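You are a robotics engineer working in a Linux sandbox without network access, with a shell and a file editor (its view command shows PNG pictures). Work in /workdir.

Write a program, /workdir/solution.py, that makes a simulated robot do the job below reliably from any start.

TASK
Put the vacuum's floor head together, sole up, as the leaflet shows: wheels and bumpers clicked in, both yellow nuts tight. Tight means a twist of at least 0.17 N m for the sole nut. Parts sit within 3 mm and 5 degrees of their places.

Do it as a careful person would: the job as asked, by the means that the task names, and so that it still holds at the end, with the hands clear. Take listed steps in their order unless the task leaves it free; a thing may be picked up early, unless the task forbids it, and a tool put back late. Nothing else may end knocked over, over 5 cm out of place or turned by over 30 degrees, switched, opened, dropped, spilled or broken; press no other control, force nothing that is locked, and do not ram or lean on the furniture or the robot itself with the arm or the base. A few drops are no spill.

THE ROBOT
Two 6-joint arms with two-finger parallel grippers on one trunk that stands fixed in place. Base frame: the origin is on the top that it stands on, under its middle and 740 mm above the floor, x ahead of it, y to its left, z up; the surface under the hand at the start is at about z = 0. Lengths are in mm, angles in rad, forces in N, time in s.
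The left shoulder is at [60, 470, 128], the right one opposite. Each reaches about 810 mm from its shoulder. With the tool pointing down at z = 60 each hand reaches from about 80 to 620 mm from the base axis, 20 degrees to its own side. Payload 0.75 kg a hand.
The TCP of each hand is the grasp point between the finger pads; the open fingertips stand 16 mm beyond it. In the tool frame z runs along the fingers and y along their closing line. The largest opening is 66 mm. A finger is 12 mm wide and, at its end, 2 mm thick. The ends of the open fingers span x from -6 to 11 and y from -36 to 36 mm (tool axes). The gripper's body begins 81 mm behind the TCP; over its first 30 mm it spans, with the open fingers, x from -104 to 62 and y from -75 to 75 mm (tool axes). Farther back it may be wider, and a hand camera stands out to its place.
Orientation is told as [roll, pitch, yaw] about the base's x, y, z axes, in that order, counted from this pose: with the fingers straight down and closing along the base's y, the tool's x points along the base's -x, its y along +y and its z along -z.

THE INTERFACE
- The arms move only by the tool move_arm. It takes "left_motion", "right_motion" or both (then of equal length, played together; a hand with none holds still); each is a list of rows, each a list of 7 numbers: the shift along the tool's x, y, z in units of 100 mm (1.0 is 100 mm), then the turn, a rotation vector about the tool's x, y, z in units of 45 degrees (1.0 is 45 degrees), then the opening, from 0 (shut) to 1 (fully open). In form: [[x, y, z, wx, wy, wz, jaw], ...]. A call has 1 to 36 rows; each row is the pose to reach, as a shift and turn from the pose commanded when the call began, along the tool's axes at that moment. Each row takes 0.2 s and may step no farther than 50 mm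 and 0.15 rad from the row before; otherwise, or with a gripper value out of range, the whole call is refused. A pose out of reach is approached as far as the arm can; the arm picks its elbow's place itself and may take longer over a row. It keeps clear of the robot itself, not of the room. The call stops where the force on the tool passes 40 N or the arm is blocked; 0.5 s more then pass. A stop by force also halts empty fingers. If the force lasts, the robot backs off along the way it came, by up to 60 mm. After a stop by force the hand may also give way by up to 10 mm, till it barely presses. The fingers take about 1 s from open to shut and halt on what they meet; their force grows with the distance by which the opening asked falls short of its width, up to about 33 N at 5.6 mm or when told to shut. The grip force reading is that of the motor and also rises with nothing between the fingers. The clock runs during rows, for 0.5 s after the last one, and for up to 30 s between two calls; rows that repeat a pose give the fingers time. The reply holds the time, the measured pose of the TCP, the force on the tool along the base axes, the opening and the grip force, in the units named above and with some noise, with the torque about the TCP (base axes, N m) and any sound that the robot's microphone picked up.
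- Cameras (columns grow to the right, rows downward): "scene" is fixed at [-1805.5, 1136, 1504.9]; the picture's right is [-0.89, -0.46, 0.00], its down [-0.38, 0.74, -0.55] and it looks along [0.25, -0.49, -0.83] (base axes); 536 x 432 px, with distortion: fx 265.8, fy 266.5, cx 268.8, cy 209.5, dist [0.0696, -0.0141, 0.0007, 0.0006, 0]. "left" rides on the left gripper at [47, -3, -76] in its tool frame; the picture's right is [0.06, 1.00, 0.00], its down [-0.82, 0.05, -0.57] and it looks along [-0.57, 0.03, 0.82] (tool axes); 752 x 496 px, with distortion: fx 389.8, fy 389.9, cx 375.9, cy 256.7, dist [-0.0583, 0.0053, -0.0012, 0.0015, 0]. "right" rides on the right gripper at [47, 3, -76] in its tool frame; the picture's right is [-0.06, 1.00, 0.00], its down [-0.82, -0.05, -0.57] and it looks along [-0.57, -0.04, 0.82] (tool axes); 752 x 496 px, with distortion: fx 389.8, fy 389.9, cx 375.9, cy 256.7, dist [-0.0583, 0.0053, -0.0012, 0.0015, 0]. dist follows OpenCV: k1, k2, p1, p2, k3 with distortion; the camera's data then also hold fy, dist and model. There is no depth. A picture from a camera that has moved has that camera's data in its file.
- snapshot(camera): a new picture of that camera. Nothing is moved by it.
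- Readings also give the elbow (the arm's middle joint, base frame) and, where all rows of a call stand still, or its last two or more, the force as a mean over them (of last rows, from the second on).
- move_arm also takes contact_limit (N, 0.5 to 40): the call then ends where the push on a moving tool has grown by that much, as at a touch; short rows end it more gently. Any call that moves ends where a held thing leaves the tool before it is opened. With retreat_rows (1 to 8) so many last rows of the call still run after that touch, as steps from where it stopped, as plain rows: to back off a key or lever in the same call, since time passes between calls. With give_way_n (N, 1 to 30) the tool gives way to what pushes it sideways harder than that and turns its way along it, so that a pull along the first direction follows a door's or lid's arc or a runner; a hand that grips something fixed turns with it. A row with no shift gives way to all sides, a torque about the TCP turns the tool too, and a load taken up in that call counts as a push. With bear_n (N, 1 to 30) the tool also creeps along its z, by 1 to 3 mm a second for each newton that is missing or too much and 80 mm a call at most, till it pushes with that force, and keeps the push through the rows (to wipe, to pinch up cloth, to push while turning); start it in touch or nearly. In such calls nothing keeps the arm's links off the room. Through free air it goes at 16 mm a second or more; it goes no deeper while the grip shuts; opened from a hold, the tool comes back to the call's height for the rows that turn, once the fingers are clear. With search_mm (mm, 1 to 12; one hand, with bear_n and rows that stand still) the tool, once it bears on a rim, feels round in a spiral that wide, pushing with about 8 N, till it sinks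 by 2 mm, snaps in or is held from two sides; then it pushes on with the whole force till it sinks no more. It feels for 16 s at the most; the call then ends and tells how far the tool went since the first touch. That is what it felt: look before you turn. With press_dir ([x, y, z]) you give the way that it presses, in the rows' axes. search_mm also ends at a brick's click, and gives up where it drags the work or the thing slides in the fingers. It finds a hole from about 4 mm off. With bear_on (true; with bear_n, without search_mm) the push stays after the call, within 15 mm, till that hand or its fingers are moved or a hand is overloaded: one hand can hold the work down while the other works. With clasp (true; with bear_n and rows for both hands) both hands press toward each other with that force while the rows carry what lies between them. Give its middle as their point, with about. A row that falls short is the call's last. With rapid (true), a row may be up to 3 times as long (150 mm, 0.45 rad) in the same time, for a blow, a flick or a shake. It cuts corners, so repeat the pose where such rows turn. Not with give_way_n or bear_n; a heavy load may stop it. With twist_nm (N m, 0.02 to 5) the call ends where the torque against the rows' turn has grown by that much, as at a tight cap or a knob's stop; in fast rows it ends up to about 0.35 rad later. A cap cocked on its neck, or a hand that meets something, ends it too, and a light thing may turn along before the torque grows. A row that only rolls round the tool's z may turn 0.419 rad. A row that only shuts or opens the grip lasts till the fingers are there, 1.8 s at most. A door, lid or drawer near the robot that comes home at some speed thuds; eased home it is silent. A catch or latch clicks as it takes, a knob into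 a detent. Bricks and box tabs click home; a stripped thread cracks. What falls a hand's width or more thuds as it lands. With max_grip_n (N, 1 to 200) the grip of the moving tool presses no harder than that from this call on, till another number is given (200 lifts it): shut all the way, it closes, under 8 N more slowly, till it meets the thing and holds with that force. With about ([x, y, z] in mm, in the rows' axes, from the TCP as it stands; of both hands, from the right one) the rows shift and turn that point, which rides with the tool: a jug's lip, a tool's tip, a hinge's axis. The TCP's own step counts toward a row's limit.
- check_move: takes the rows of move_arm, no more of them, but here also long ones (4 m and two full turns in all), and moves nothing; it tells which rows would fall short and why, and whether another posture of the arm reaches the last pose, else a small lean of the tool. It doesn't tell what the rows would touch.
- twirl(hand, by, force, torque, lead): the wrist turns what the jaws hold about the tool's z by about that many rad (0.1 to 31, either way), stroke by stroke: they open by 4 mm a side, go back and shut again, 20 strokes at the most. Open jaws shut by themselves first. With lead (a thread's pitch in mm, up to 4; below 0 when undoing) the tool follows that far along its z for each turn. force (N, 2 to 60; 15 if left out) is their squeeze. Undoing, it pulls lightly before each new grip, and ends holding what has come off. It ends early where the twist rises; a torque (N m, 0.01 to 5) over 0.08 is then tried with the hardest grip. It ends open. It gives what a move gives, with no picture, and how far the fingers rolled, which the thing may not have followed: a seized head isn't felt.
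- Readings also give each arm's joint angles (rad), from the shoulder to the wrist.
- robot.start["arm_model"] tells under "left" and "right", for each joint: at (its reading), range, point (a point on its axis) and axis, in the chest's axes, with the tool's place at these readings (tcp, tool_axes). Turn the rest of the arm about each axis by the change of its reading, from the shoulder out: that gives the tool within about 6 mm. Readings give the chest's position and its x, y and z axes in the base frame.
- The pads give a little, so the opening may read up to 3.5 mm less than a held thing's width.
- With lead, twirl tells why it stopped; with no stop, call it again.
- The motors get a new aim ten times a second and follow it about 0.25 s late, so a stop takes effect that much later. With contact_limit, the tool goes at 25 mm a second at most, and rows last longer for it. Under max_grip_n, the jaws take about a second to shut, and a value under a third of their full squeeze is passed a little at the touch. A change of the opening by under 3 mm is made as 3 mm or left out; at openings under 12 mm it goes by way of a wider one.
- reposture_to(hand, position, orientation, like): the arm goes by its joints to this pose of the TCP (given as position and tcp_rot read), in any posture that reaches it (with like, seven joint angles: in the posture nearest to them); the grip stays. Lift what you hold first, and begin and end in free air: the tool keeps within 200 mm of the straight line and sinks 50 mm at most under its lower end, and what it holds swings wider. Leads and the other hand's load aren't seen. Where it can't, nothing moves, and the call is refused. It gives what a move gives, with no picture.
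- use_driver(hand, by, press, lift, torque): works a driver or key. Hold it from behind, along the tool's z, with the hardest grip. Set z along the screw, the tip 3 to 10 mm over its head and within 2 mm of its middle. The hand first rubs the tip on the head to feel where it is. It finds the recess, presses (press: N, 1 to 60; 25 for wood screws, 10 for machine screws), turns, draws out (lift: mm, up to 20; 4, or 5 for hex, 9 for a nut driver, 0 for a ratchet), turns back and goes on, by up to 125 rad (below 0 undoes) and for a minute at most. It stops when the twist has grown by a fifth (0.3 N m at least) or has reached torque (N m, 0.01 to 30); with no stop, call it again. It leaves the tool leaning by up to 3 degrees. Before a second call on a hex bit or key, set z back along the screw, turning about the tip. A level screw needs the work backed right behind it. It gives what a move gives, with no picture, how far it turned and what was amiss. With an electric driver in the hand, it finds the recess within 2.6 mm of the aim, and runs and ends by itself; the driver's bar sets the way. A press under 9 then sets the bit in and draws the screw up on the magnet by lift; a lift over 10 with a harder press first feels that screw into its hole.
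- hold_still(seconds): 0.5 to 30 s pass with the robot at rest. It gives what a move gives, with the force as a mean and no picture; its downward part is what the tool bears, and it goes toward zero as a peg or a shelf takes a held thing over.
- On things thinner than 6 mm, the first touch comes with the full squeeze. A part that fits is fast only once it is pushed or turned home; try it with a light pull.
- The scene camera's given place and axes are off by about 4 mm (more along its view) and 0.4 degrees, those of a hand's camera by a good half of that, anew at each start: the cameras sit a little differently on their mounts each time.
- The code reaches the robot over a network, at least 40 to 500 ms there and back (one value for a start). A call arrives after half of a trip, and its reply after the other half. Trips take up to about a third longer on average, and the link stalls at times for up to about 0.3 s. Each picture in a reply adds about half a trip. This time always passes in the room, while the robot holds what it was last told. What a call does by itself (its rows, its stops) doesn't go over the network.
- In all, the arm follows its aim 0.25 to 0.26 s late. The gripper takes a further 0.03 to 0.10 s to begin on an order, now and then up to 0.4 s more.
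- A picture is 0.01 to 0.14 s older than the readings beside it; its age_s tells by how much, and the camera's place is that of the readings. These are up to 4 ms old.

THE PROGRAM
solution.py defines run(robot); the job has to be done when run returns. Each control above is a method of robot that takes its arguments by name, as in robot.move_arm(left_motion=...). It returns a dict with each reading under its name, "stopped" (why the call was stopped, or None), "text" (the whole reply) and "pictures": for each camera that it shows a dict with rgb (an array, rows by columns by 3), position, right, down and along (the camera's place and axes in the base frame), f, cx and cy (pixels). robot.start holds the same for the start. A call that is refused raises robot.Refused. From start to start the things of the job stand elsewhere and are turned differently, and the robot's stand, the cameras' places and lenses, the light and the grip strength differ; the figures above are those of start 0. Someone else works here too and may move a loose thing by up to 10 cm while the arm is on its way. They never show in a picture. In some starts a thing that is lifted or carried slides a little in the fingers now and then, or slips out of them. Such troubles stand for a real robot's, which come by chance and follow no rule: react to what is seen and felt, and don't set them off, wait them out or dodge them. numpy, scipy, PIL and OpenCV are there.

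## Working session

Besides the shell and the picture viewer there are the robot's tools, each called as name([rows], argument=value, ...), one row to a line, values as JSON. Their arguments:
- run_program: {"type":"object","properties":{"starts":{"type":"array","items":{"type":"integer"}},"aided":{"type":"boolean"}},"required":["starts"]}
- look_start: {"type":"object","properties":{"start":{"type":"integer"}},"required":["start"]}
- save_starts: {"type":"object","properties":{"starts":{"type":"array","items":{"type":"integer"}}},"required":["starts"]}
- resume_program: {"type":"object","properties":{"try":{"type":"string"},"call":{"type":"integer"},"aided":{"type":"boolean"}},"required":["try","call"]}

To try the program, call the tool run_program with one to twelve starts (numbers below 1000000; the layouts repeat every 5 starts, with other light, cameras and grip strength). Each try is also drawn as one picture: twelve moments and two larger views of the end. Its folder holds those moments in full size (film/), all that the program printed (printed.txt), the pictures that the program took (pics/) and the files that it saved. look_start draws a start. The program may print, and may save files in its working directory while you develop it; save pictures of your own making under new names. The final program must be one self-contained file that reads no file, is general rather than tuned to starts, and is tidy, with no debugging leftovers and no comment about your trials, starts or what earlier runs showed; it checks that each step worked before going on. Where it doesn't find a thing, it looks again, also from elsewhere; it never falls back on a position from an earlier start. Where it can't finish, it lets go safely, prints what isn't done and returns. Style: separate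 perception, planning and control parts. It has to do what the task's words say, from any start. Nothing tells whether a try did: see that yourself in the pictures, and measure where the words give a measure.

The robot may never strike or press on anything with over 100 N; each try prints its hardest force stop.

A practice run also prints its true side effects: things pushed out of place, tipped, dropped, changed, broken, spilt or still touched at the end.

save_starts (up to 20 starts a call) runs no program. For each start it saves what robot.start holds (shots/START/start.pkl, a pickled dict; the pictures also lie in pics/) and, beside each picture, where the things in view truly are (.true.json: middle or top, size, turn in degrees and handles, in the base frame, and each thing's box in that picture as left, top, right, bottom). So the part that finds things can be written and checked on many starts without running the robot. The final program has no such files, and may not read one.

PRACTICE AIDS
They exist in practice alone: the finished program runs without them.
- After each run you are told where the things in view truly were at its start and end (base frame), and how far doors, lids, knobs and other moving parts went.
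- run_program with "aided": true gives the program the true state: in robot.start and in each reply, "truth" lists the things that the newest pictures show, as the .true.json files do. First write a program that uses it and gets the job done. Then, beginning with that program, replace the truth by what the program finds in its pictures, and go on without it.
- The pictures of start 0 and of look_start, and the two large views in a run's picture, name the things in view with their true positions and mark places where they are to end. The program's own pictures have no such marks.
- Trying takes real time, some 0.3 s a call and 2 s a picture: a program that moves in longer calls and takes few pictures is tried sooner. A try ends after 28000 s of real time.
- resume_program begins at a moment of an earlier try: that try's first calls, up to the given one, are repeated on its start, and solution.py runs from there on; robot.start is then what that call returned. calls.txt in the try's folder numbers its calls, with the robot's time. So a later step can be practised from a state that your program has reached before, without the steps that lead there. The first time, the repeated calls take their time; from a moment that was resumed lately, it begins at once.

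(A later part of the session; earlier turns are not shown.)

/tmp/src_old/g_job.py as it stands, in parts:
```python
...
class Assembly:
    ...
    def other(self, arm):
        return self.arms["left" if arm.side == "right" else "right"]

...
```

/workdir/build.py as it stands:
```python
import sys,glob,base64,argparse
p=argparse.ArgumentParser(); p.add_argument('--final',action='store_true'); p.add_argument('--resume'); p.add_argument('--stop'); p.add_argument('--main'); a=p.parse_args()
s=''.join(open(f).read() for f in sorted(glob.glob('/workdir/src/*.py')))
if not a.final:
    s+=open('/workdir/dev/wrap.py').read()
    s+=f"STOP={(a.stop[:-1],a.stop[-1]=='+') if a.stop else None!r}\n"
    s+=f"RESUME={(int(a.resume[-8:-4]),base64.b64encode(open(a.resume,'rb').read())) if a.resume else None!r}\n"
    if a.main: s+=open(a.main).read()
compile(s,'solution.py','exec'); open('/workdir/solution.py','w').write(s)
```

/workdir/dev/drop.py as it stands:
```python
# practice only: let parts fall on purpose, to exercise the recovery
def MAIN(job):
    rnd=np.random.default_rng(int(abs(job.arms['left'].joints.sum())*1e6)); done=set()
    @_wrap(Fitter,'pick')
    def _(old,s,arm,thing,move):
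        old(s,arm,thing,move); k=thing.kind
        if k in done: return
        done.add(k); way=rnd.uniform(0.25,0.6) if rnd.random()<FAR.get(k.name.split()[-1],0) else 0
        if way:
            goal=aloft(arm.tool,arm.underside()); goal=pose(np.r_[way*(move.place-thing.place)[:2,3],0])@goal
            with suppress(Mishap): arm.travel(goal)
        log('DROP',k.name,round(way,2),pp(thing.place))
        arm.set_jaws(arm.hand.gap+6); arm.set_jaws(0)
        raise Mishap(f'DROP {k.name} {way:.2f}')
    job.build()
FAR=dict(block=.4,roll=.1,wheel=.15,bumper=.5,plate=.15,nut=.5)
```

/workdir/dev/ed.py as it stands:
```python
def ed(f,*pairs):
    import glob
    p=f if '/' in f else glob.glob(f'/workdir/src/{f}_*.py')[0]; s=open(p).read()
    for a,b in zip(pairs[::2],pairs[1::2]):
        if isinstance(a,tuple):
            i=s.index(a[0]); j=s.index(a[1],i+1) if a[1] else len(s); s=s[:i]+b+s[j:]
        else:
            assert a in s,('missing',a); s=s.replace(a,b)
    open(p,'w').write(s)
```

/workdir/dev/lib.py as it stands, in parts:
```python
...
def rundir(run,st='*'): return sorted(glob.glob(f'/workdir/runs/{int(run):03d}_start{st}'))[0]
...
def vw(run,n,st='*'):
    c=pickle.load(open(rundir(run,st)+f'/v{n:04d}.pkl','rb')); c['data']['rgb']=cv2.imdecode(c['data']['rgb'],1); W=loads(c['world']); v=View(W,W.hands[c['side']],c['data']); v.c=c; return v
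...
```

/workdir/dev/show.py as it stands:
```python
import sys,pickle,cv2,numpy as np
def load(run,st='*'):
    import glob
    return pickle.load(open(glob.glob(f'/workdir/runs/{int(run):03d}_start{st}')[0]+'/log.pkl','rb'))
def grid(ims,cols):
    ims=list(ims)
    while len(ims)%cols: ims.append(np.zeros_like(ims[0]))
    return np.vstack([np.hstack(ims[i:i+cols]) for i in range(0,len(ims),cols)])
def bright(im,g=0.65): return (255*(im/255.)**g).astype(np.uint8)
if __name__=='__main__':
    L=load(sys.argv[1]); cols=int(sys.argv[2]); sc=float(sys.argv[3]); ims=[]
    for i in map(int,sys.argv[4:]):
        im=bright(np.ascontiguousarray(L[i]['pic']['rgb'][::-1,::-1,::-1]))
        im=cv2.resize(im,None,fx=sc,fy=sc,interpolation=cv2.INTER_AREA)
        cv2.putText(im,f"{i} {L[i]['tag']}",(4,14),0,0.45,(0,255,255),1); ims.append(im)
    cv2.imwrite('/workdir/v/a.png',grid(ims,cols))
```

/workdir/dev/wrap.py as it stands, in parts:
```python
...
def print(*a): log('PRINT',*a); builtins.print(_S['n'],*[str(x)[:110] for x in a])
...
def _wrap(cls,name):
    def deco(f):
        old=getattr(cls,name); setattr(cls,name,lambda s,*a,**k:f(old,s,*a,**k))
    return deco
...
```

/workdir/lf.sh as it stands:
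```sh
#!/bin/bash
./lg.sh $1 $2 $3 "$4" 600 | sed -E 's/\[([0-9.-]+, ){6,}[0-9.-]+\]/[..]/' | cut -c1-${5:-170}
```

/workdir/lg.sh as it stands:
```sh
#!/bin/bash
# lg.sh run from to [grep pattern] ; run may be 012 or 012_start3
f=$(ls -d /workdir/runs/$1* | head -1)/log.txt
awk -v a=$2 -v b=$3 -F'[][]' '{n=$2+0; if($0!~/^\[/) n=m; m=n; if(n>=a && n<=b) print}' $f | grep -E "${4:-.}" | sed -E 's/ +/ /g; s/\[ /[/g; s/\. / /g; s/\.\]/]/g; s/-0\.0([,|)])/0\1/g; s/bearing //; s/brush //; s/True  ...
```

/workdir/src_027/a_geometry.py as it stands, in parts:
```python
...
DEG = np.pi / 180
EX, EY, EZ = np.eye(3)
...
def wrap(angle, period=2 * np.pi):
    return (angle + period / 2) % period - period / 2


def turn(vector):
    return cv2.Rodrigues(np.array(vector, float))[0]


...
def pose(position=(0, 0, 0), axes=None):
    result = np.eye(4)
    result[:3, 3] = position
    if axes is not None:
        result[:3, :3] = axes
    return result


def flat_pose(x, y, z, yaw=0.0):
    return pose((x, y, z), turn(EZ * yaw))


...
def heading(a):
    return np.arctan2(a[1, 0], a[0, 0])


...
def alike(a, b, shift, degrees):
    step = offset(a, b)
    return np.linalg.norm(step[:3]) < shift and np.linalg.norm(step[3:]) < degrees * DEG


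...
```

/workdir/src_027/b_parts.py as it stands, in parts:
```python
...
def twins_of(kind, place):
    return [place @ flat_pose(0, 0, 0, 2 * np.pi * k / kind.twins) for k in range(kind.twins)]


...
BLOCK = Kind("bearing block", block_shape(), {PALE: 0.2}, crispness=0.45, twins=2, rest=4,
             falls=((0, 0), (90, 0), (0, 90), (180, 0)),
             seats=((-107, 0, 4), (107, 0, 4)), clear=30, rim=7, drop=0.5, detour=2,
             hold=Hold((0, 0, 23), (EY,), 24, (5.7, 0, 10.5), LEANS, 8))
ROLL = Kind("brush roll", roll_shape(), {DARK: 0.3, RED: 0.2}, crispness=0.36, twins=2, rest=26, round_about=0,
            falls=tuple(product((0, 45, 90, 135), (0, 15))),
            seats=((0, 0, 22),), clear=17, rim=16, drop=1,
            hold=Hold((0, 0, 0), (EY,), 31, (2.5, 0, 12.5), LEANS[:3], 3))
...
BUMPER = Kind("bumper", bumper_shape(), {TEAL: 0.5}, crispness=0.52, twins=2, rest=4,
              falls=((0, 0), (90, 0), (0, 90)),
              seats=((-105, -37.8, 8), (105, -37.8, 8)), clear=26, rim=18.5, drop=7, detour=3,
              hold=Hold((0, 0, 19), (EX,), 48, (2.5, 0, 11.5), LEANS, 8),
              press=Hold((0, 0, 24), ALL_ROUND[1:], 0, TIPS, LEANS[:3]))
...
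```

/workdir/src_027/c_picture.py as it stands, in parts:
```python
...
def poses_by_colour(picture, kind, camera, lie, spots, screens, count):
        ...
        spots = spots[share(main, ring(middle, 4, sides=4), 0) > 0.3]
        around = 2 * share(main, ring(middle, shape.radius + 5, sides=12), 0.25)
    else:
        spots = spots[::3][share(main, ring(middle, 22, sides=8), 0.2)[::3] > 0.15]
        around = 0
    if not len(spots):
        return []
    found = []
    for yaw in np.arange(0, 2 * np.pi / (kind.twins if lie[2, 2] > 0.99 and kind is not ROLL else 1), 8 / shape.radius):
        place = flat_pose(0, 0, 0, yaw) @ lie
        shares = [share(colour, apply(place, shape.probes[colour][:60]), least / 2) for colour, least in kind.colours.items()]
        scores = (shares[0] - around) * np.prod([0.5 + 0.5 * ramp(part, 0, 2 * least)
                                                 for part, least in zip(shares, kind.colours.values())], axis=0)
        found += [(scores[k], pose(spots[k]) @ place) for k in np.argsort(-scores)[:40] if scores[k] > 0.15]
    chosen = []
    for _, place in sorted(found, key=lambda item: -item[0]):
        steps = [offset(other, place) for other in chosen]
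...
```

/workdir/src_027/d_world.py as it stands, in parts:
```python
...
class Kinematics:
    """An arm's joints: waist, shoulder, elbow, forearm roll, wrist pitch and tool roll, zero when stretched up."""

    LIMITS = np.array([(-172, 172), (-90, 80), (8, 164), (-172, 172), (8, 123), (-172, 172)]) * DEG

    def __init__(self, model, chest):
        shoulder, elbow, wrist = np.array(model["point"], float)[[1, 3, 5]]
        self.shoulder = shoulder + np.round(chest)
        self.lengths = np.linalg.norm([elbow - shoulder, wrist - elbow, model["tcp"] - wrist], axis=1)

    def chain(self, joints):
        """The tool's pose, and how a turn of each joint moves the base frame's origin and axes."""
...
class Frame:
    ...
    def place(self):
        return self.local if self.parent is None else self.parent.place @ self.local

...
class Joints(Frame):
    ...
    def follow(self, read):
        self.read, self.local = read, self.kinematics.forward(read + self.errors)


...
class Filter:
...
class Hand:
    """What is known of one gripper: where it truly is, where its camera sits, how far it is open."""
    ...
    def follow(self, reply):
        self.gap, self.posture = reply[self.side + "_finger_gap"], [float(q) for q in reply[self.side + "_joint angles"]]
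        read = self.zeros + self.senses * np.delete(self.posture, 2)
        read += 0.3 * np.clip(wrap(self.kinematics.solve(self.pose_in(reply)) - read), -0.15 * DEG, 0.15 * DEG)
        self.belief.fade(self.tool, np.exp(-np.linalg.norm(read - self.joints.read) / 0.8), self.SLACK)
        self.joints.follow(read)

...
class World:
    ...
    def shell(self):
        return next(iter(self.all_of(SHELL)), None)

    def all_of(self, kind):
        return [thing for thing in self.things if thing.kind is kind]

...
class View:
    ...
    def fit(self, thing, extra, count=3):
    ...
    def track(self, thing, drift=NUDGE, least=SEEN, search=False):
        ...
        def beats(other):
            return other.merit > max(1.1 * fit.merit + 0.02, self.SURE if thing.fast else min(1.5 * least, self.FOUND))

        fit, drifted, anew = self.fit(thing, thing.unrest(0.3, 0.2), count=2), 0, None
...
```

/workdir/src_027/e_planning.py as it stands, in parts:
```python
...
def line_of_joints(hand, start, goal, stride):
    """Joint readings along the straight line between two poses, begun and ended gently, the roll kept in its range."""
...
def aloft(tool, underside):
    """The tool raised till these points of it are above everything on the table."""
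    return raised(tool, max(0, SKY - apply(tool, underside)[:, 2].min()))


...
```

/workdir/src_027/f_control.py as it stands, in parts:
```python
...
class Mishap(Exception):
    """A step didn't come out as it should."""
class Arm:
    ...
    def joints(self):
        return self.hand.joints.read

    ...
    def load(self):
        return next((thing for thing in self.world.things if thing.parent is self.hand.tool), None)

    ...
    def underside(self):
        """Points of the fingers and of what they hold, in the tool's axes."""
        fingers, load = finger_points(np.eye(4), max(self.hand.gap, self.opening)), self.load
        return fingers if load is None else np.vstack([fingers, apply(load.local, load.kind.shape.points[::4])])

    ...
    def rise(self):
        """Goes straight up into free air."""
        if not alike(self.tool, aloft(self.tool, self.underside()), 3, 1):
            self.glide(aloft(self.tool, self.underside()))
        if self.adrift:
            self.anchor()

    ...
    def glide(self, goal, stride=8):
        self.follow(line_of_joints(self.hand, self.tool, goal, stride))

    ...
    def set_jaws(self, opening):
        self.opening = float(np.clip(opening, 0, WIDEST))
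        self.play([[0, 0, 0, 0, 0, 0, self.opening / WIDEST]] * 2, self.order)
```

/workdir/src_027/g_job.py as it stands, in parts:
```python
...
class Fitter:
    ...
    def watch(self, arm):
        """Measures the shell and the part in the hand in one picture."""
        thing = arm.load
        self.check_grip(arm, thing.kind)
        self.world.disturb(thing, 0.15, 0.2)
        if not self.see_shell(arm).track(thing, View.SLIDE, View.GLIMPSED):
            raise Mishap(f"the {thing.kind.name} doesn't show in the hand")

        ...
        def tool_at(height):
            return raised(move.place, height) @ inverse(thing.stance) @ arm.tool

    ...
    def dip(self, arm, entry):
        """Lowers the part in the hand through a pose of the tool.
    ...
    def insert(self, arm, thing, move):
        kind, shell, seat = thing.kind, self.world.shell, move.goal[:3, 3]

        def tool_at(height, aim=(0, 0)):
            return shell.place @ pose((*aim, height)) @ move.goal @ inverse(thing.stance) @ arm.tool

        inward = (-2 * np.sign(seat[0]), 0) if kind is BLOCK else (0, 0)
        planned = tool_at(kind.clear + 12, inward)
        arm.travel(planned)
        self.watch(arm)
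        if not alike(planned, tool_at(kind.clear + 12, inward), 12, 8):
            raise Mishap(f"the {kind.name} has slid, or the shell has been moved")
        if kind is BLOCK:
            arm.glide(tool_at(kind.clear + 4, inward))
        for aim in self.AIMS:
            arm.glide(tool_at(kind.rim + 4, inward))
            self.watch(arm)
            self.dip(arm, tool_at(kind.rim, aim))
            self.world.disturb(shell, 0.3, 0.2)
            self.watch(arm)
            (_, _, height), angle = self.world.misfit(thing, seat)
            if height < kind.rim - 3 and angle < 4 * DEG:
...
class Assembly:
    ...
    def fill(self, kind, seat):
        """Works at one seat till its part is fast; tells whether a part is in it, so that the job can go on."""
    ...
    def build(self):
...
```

```bash
cd /workdir && grep '=== FIT' runs/027_start27/log.txt | cut -c1-50; cat > dev/flip.py <<'EOF'
def MAIN(job):
    W=job.world; seat=BUMPER.seats[0]; t=max(W.all_of(BUMPER),key=lambda t:t.place[1,3])
    goal=max(twins_of(BUMPER,pose(seat)),key=lambda g:abs(wrap(heading(W.shell.place@g)-heading(t.place))))
    @_wrap(Planner,'seatings')
    def _(old,s,*a,**k): return [m for m in old(s,*a,**k) if np.allclose(m.goal,goal)]
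    print(job.fill(BUMPER,seat),job.part.fast)
EOF
n=$(grep '=== FIT bumper' runs/027_start27/log.txt | head -1 | sed -E 's/^\[([0-9]+)\].*/\1/'); python3 build.py --main dev/flip.py --resume runs/027_start27/ck$(printf %04d $n).pkl; echo $n
```

```text
[42] === FIT bearing block (-107, 0, 4) real 227s 
[94] === FIT bearing block (107, 0, 4) real 344s [
[125] === FIT brush roll (0, 0, 22) real 407s [-0.
[172] === FIT wheel (109, 65, 25) real 652s [-0.02
[233] === FIT wheel (-109, 65, 25) real 798s [ 0.0
[276] === FIT bumper (-105, -37.8, 8) real 885s [ 
[343] === FIT bumper (105, -37.8, 8) real 1018s [ 
[391] === FIT sole plate (0, 0, 34) real 1111s [ 0
[442] === FIT nut (52, 65, 25) real 1222s [ 0.02 -
[683] === FIT nut (-52, 65, 25) real 1937s [ 0.04 
276
```

resume_program(try="027_start27", call=276, aided=true)

```text
start 27: the program ran to its end; ended at 628 s after 53 calls; force stops 0; side effects: none; picture: runs/028_start27/film.png
truly, at the start (base frame, mm): floor head shell middle [167.0, 7.0, 18.0], turned -97.0 degrees; brush roll middle [134.0, 233.0, 26.0], turned 2.0 degrees; sole plate middle [170.0, -249.0, 19.0], turned -3.0 degrees; rubber bumper middle [242.0, 316.0, 16.0], turned -88.0 degrees; floor head leaflet middle [470.0, 63.0, 133.0], turned -90.0 degrees; yellow tea towel middle [454.0, 400.0, 28.0], its own corners [[438.0, 371.0, 1.0], [396.0, 317.0, 8.0], [480.0, 339.0, 1.0], [473.0, 569.0, 1.0]], 21% lying open; sole plate tray middle [169.0, -267.0, 11.0], turned -93.0 degrees; brush roll tray middle [133.0, 278.0, 15.0], turned -88.0 degrees; orange t-shirt middle [424.0, -354.0, 35.0], its own corners (two of the hem, then the upper outer ends) [[322.0, -375.0, 2.0], [415.0, -391.0, 2.0], [498.0, -423.0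, 3.0], [387.0, -259.0, 1.0]], the middle of its top edge [527.0, -322.0, 9.0], 23% lying open
truly, at the end (base frame, mm): floor head shell middle [166.0, 9.0, 18.0], turned -97.0 degrees; bearing block middle [117.0, -93.0, 19.0], turned 82.0 degrees; bearing block middle [145.0, 119.0, 19.0], turned -98.0 degrees; brush roll middle [132.0, 14.0, 22.0], turned -98.0 degrees; sole plate middle [170.0, -249.0, 19.0], turned -3.0 degrees; rear wheel middle [210.0, 113.0, 25.0], turned -97.0 degrees; rear wheel middle [182.0, -103.0, 25.0], turned 82.0 degrees; sole nut middle [225.0, -338.0, 11.0], turned 87.0 degrees; rubber bumper middle [107.0, 123.0, 20.0], turned 84.0 degrees; brush roll tray middle [132.0, 279.0, 15.0], turned -88.0 degrees; sole plate tray middle [169.0, -267.0, 11.0], turned -93.0 degrees; orange t-shirt middle [424.0, -354.0, 35.0], its own corners (two of the hem, then the upper outer ends) [[322.0, -375.0, 2.0], [415.0, -391.0, 2.0], [498.0, -423.0, 3.0], [387.0, -259.0, 1.0]], the middle of its top edge [527.0, -322.0, 9.0], 23% lying open; floor head leaflet middle [470.0, 63.0, 133.0], turned -90.0 degrees; yellow tea towel middle [454.0, 400.0, 28.0], its own corners [[438.0, 371.0, 1.0], [396.0, 317.0, 8.0], [480.0, 339.0, 1.0], [473.0, 569.0, 1.0]], 21% lying open
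329 True True
```

```bash
cd /workdir && cat > /tmp/t7.py <<'EOF'
exec(open('/workdir/dev/lib.py').read())
a=vw(26,361,29).picture.rgb[::-1,::-1,::-1].astype(np.uint8)[130:400,130:530]
import re
d=rundir(27,27); n=int(sorted(glob.glob(d+'/v*.pkl'))[-1][-8:-4])
b=vw(27,n,27).picture.rgb[::-1,::-1,::-1].astype(np.uint8)
cv2.imwrite('v/a.png',np.hstack([cv2.resize(bright(a),(800,540),interpolation=cv2.INTER_CUBIC),cv2.resize(bright(b),(818,540))]))
EOF
python3 /tmp/t7.py
```

```text
(no output)
```

View /workdir/v/a.png

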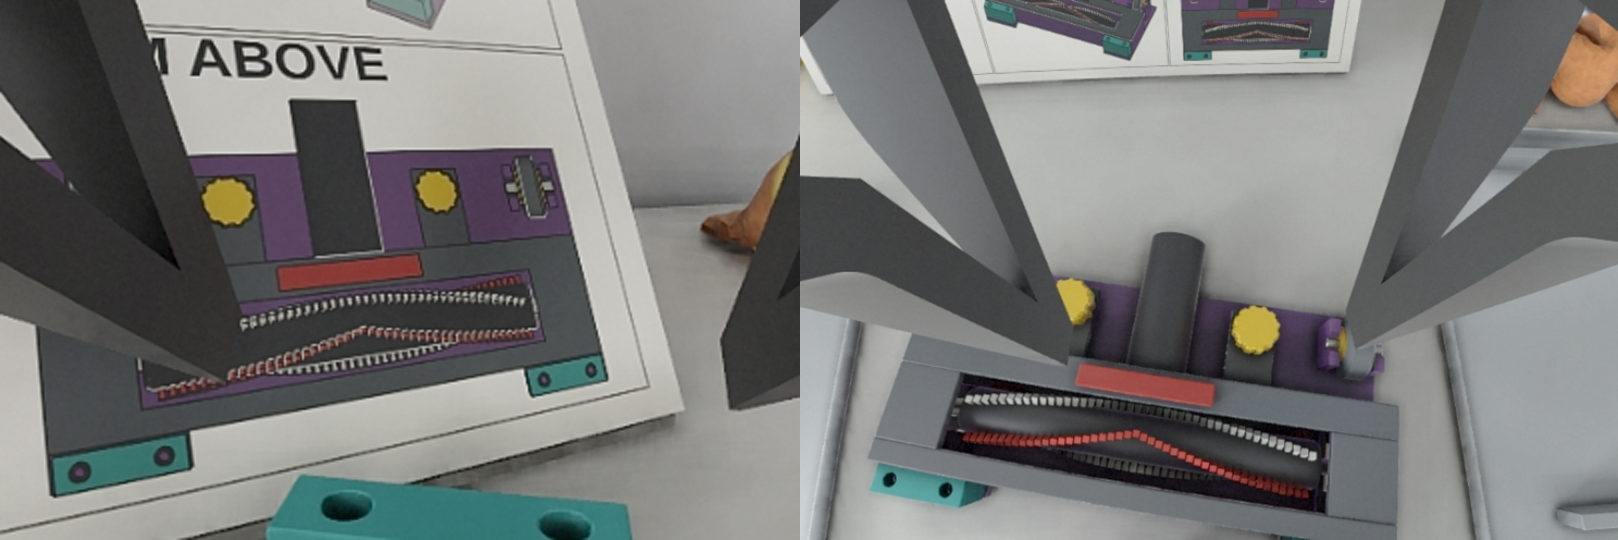

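```bash
cd /workdir && ./lf.sh 027_start26 344 1030 'track wheel.*\(-10' ; ./lf.sh 027_start26 555 640 "discover.*'|choose|DIP|PRINT|F \[[-0-9]+ [-0-9]+ (1[5-9]|[23][0-9])\]" 130 | head -30
```

```text
[344] track wheel [1.74, 1.77] (-109.1,64.8,24.6|0.2,-0.5,180.0) d [-0.88 0.18 -0.35 -0.13 0.28 -0.19]
[364] track wheel [1.35, 1.37] (-109.0,64.8,24.8|0.2,-0.4,179.8) d [-0.05 -0.02 0.24 0.02 0.12 -0.16]
[376] track wheel [1.19, 1.23] (-109.0,64.8,24.6|0.2,-0.4,179.8) d [-0.03 -0.06 -0.03 0.01 -0.01 0.01]
[379] track wheel [1.07, 1.18] (-109.1,64.9,24.8|0.3,-0.4,179.8) d [0.02 0.01 0.53 0.04 -0.03 -0.02]
[565] track wheel [1.44, 1.48] (-109.1,64.9,25.1|0.3,-0.4,179.9) d [0.02 -0.05 0.47 0.02 -0.01 0.02]
[568] track wheel [0.71, 1.01] (-106.5,64.2,24.9|0.3,-0.4,178.7) d [-2.6 0.74 -0.15 0.02 0.01 -1.22]
[1021] track wheel False [0.0, 0.43] (-106.1,64.2,24.8|0.3,-0.4,178.6) d [0 0 0 0 0 0]
[555] PRINT Trying again, as DROP nut 0.53.
[568] discover nut [..] ['(195.8,-164.7,1.0|0.5,-0.3,-0.2)'] 1.1s
[570] choose right 0.0 (0.5,0.9,20.5|-180.0,0.0,-120.0) (52.0,65.0,25.0|0.0,0.0,120.0) seat
[612] DIP nut right [-0.5, -0.27, 1.54] [-1.56, 0.12, -0.79]
[631] DIP nut right [-0.5, 0.26, 1.96] [1.41, -0.81, -4.63]
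```

```bash
cd /workdir && python3 - <<'EOF'
exec(open('/workdir/dev/ed.py').read())
ed('b','crispness=0.36, twins=2, rest=26','crispness=0.44, rest=26')
ed('c','(kind.twins if lie[2, 2] > 0.99 and kind is not ROLL else 1)','(kind.twins if lie[2, 2] > 0.99 else 1)')
ed('d','''            return other.merit > max(1.1 * fit.merit + 0.02, self.SURE if thing.fast else min(1.5 * least, self.FOUND))
''','''            lead, floor = (2, self.SURE) if thing.fast else (1.1, min(1.5 * least, self.FOUND))
            return other.merit > max(lead * fit.merit + 0.02, floor)
''')
ed('f','''        """Goes straight up into free air."""
        if not alike(self.tool, aloft(self.tool, self.underside()), 3, 1):
            self.glide(aloft(self.tool, self.underside()))
''','''        """Goes up into free air, as straight as the joints allow."""
        above = aloft(self.tool, self.underside())
        if not alike(self.tool, above, 3, 1):
            self.follow(np.minimum(line_of_joints(self.hand, self.tool, above, 8), self.kinematics.LIMITS[:, 1]))
''')
ed('g','''        self.watch(arm)
        if not alike(planned, tool_at(kind.clear + 12, inward), 12, 8):
            raise Mishap(f"the {kind.name} has slid, or the shell has been moved")
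        if kind is BLOCK:
''','''        check_plan()
        if kind is BLOCK:
''','''        inward = (-2 * np.sign(seat[0]), 0)''','''        def check_plan():
            self.watch(arm)
            if not alike(planned, tool_at(kind.clear + 12, inward), 12, 8):
                raise Mishap(f"the {kind.name} has slid, or the shell has been moved")

        inward = (-2 * np.sign(seat[0]), 0)''','''            self.watch(arm)
            self.dip(''','''            check_plan()
            self.dip(''')
EOF
sed -i 's/(-90, 80), (8, 164)/(-90, 80), (8, 164)/' src/d_world.py; cat > /tmp/t8.py <<'EOF'
exec(open('/workdir/dev/lib.py').read())
s=pickle.load(open(glob.glob('/workdir/shots/*/start.pkl')[0],'rb'))
for side in 'left','right':
    h=Hand(side,s,Filter()); r=np.delete(s['arm_model'][side]['range'],2,0); print(((h.zeros[:,None]+h.senses[:,None]*r)/DEG).round().tolist())
EOF
python3 /tmp/t8.py
```

```text
[[175.0, -175.0], [-93.0, 81.0], [-9.0, 167.0], [175.0, -175.0], [-105.0, 126.0], [175.0, -175.0]]
[[-175.0, 175.0], [-93.0, 81.0], [-9.0, 167.0], [-175.0, 175.0], [-105.0, 126.0], [-175.0, 175.0]]
```

```bash
cd /workdir && cat > dev/upset.py <<'EOF'
# practice only: let parts fall, and spoil the beliefs, to exercise the recovery
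def MAIN(job):
    rnd=np.random.default_rng(int(abs(job.arms['left'].joints.sum())*1e6)); todo=[]
    def shift(t,lo,hi,deg):
        for _ in range(50):
            a=rnd.uniform(0,6.3); r=rnd.uniform(lo,hi); new=pose((r*np.cos(a),r*np.sin(a),0))@t.local@flat_pose(0,0,0,rnd.uniform(-deg,deg)*DEG)
            if 90<new[0,3]<260 and abs(new[1,3])<340: t.local=new; break
        print(f'SHIFT {t.kind.name} {r:.0f}')
    @_wrap(Assembly,'fill')
    def _(old,s,kind,seat):
        todo[:]=[rnd.choice(['drop','part','shell','slide',''],p=[.35,.2,.15,.15,.15])]
        return old(s,kind,seat)
    @_wrap(Assembly,'advance')
    def _(old,s,thing,seat):
        if todo==['part']: todo.clear(); shift(thing,30,100,15)
        return old(s,thing,seat)
    @_wrap(Fitter,'pick')
    def _(old,s,arm,thing,move):
        old(s,arm,thing,move); what=todo.pop() if todo else ''
        if what=='shell': shift(s.world.shell,25,90,12)
        if what=='slide':
            thing.local=pose((rnd.uniform(-5,5),0,rnd.uniform(-3,3)+12),turn(EY*rnd.uniform(-10,10)*DEG))@pose((0,0,-12))@thing.local; print('SLIDE',thing.kind.name)
        if what=='drop':
            arm.set_jaws(arm.hand.gap+6); arm.set_jaws(0); raise Mishap(f'DROP {thing.kind.name}')
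    job.build()
EOF
python3 build.py --main dev/upset.py
```

```text
(no output)
```

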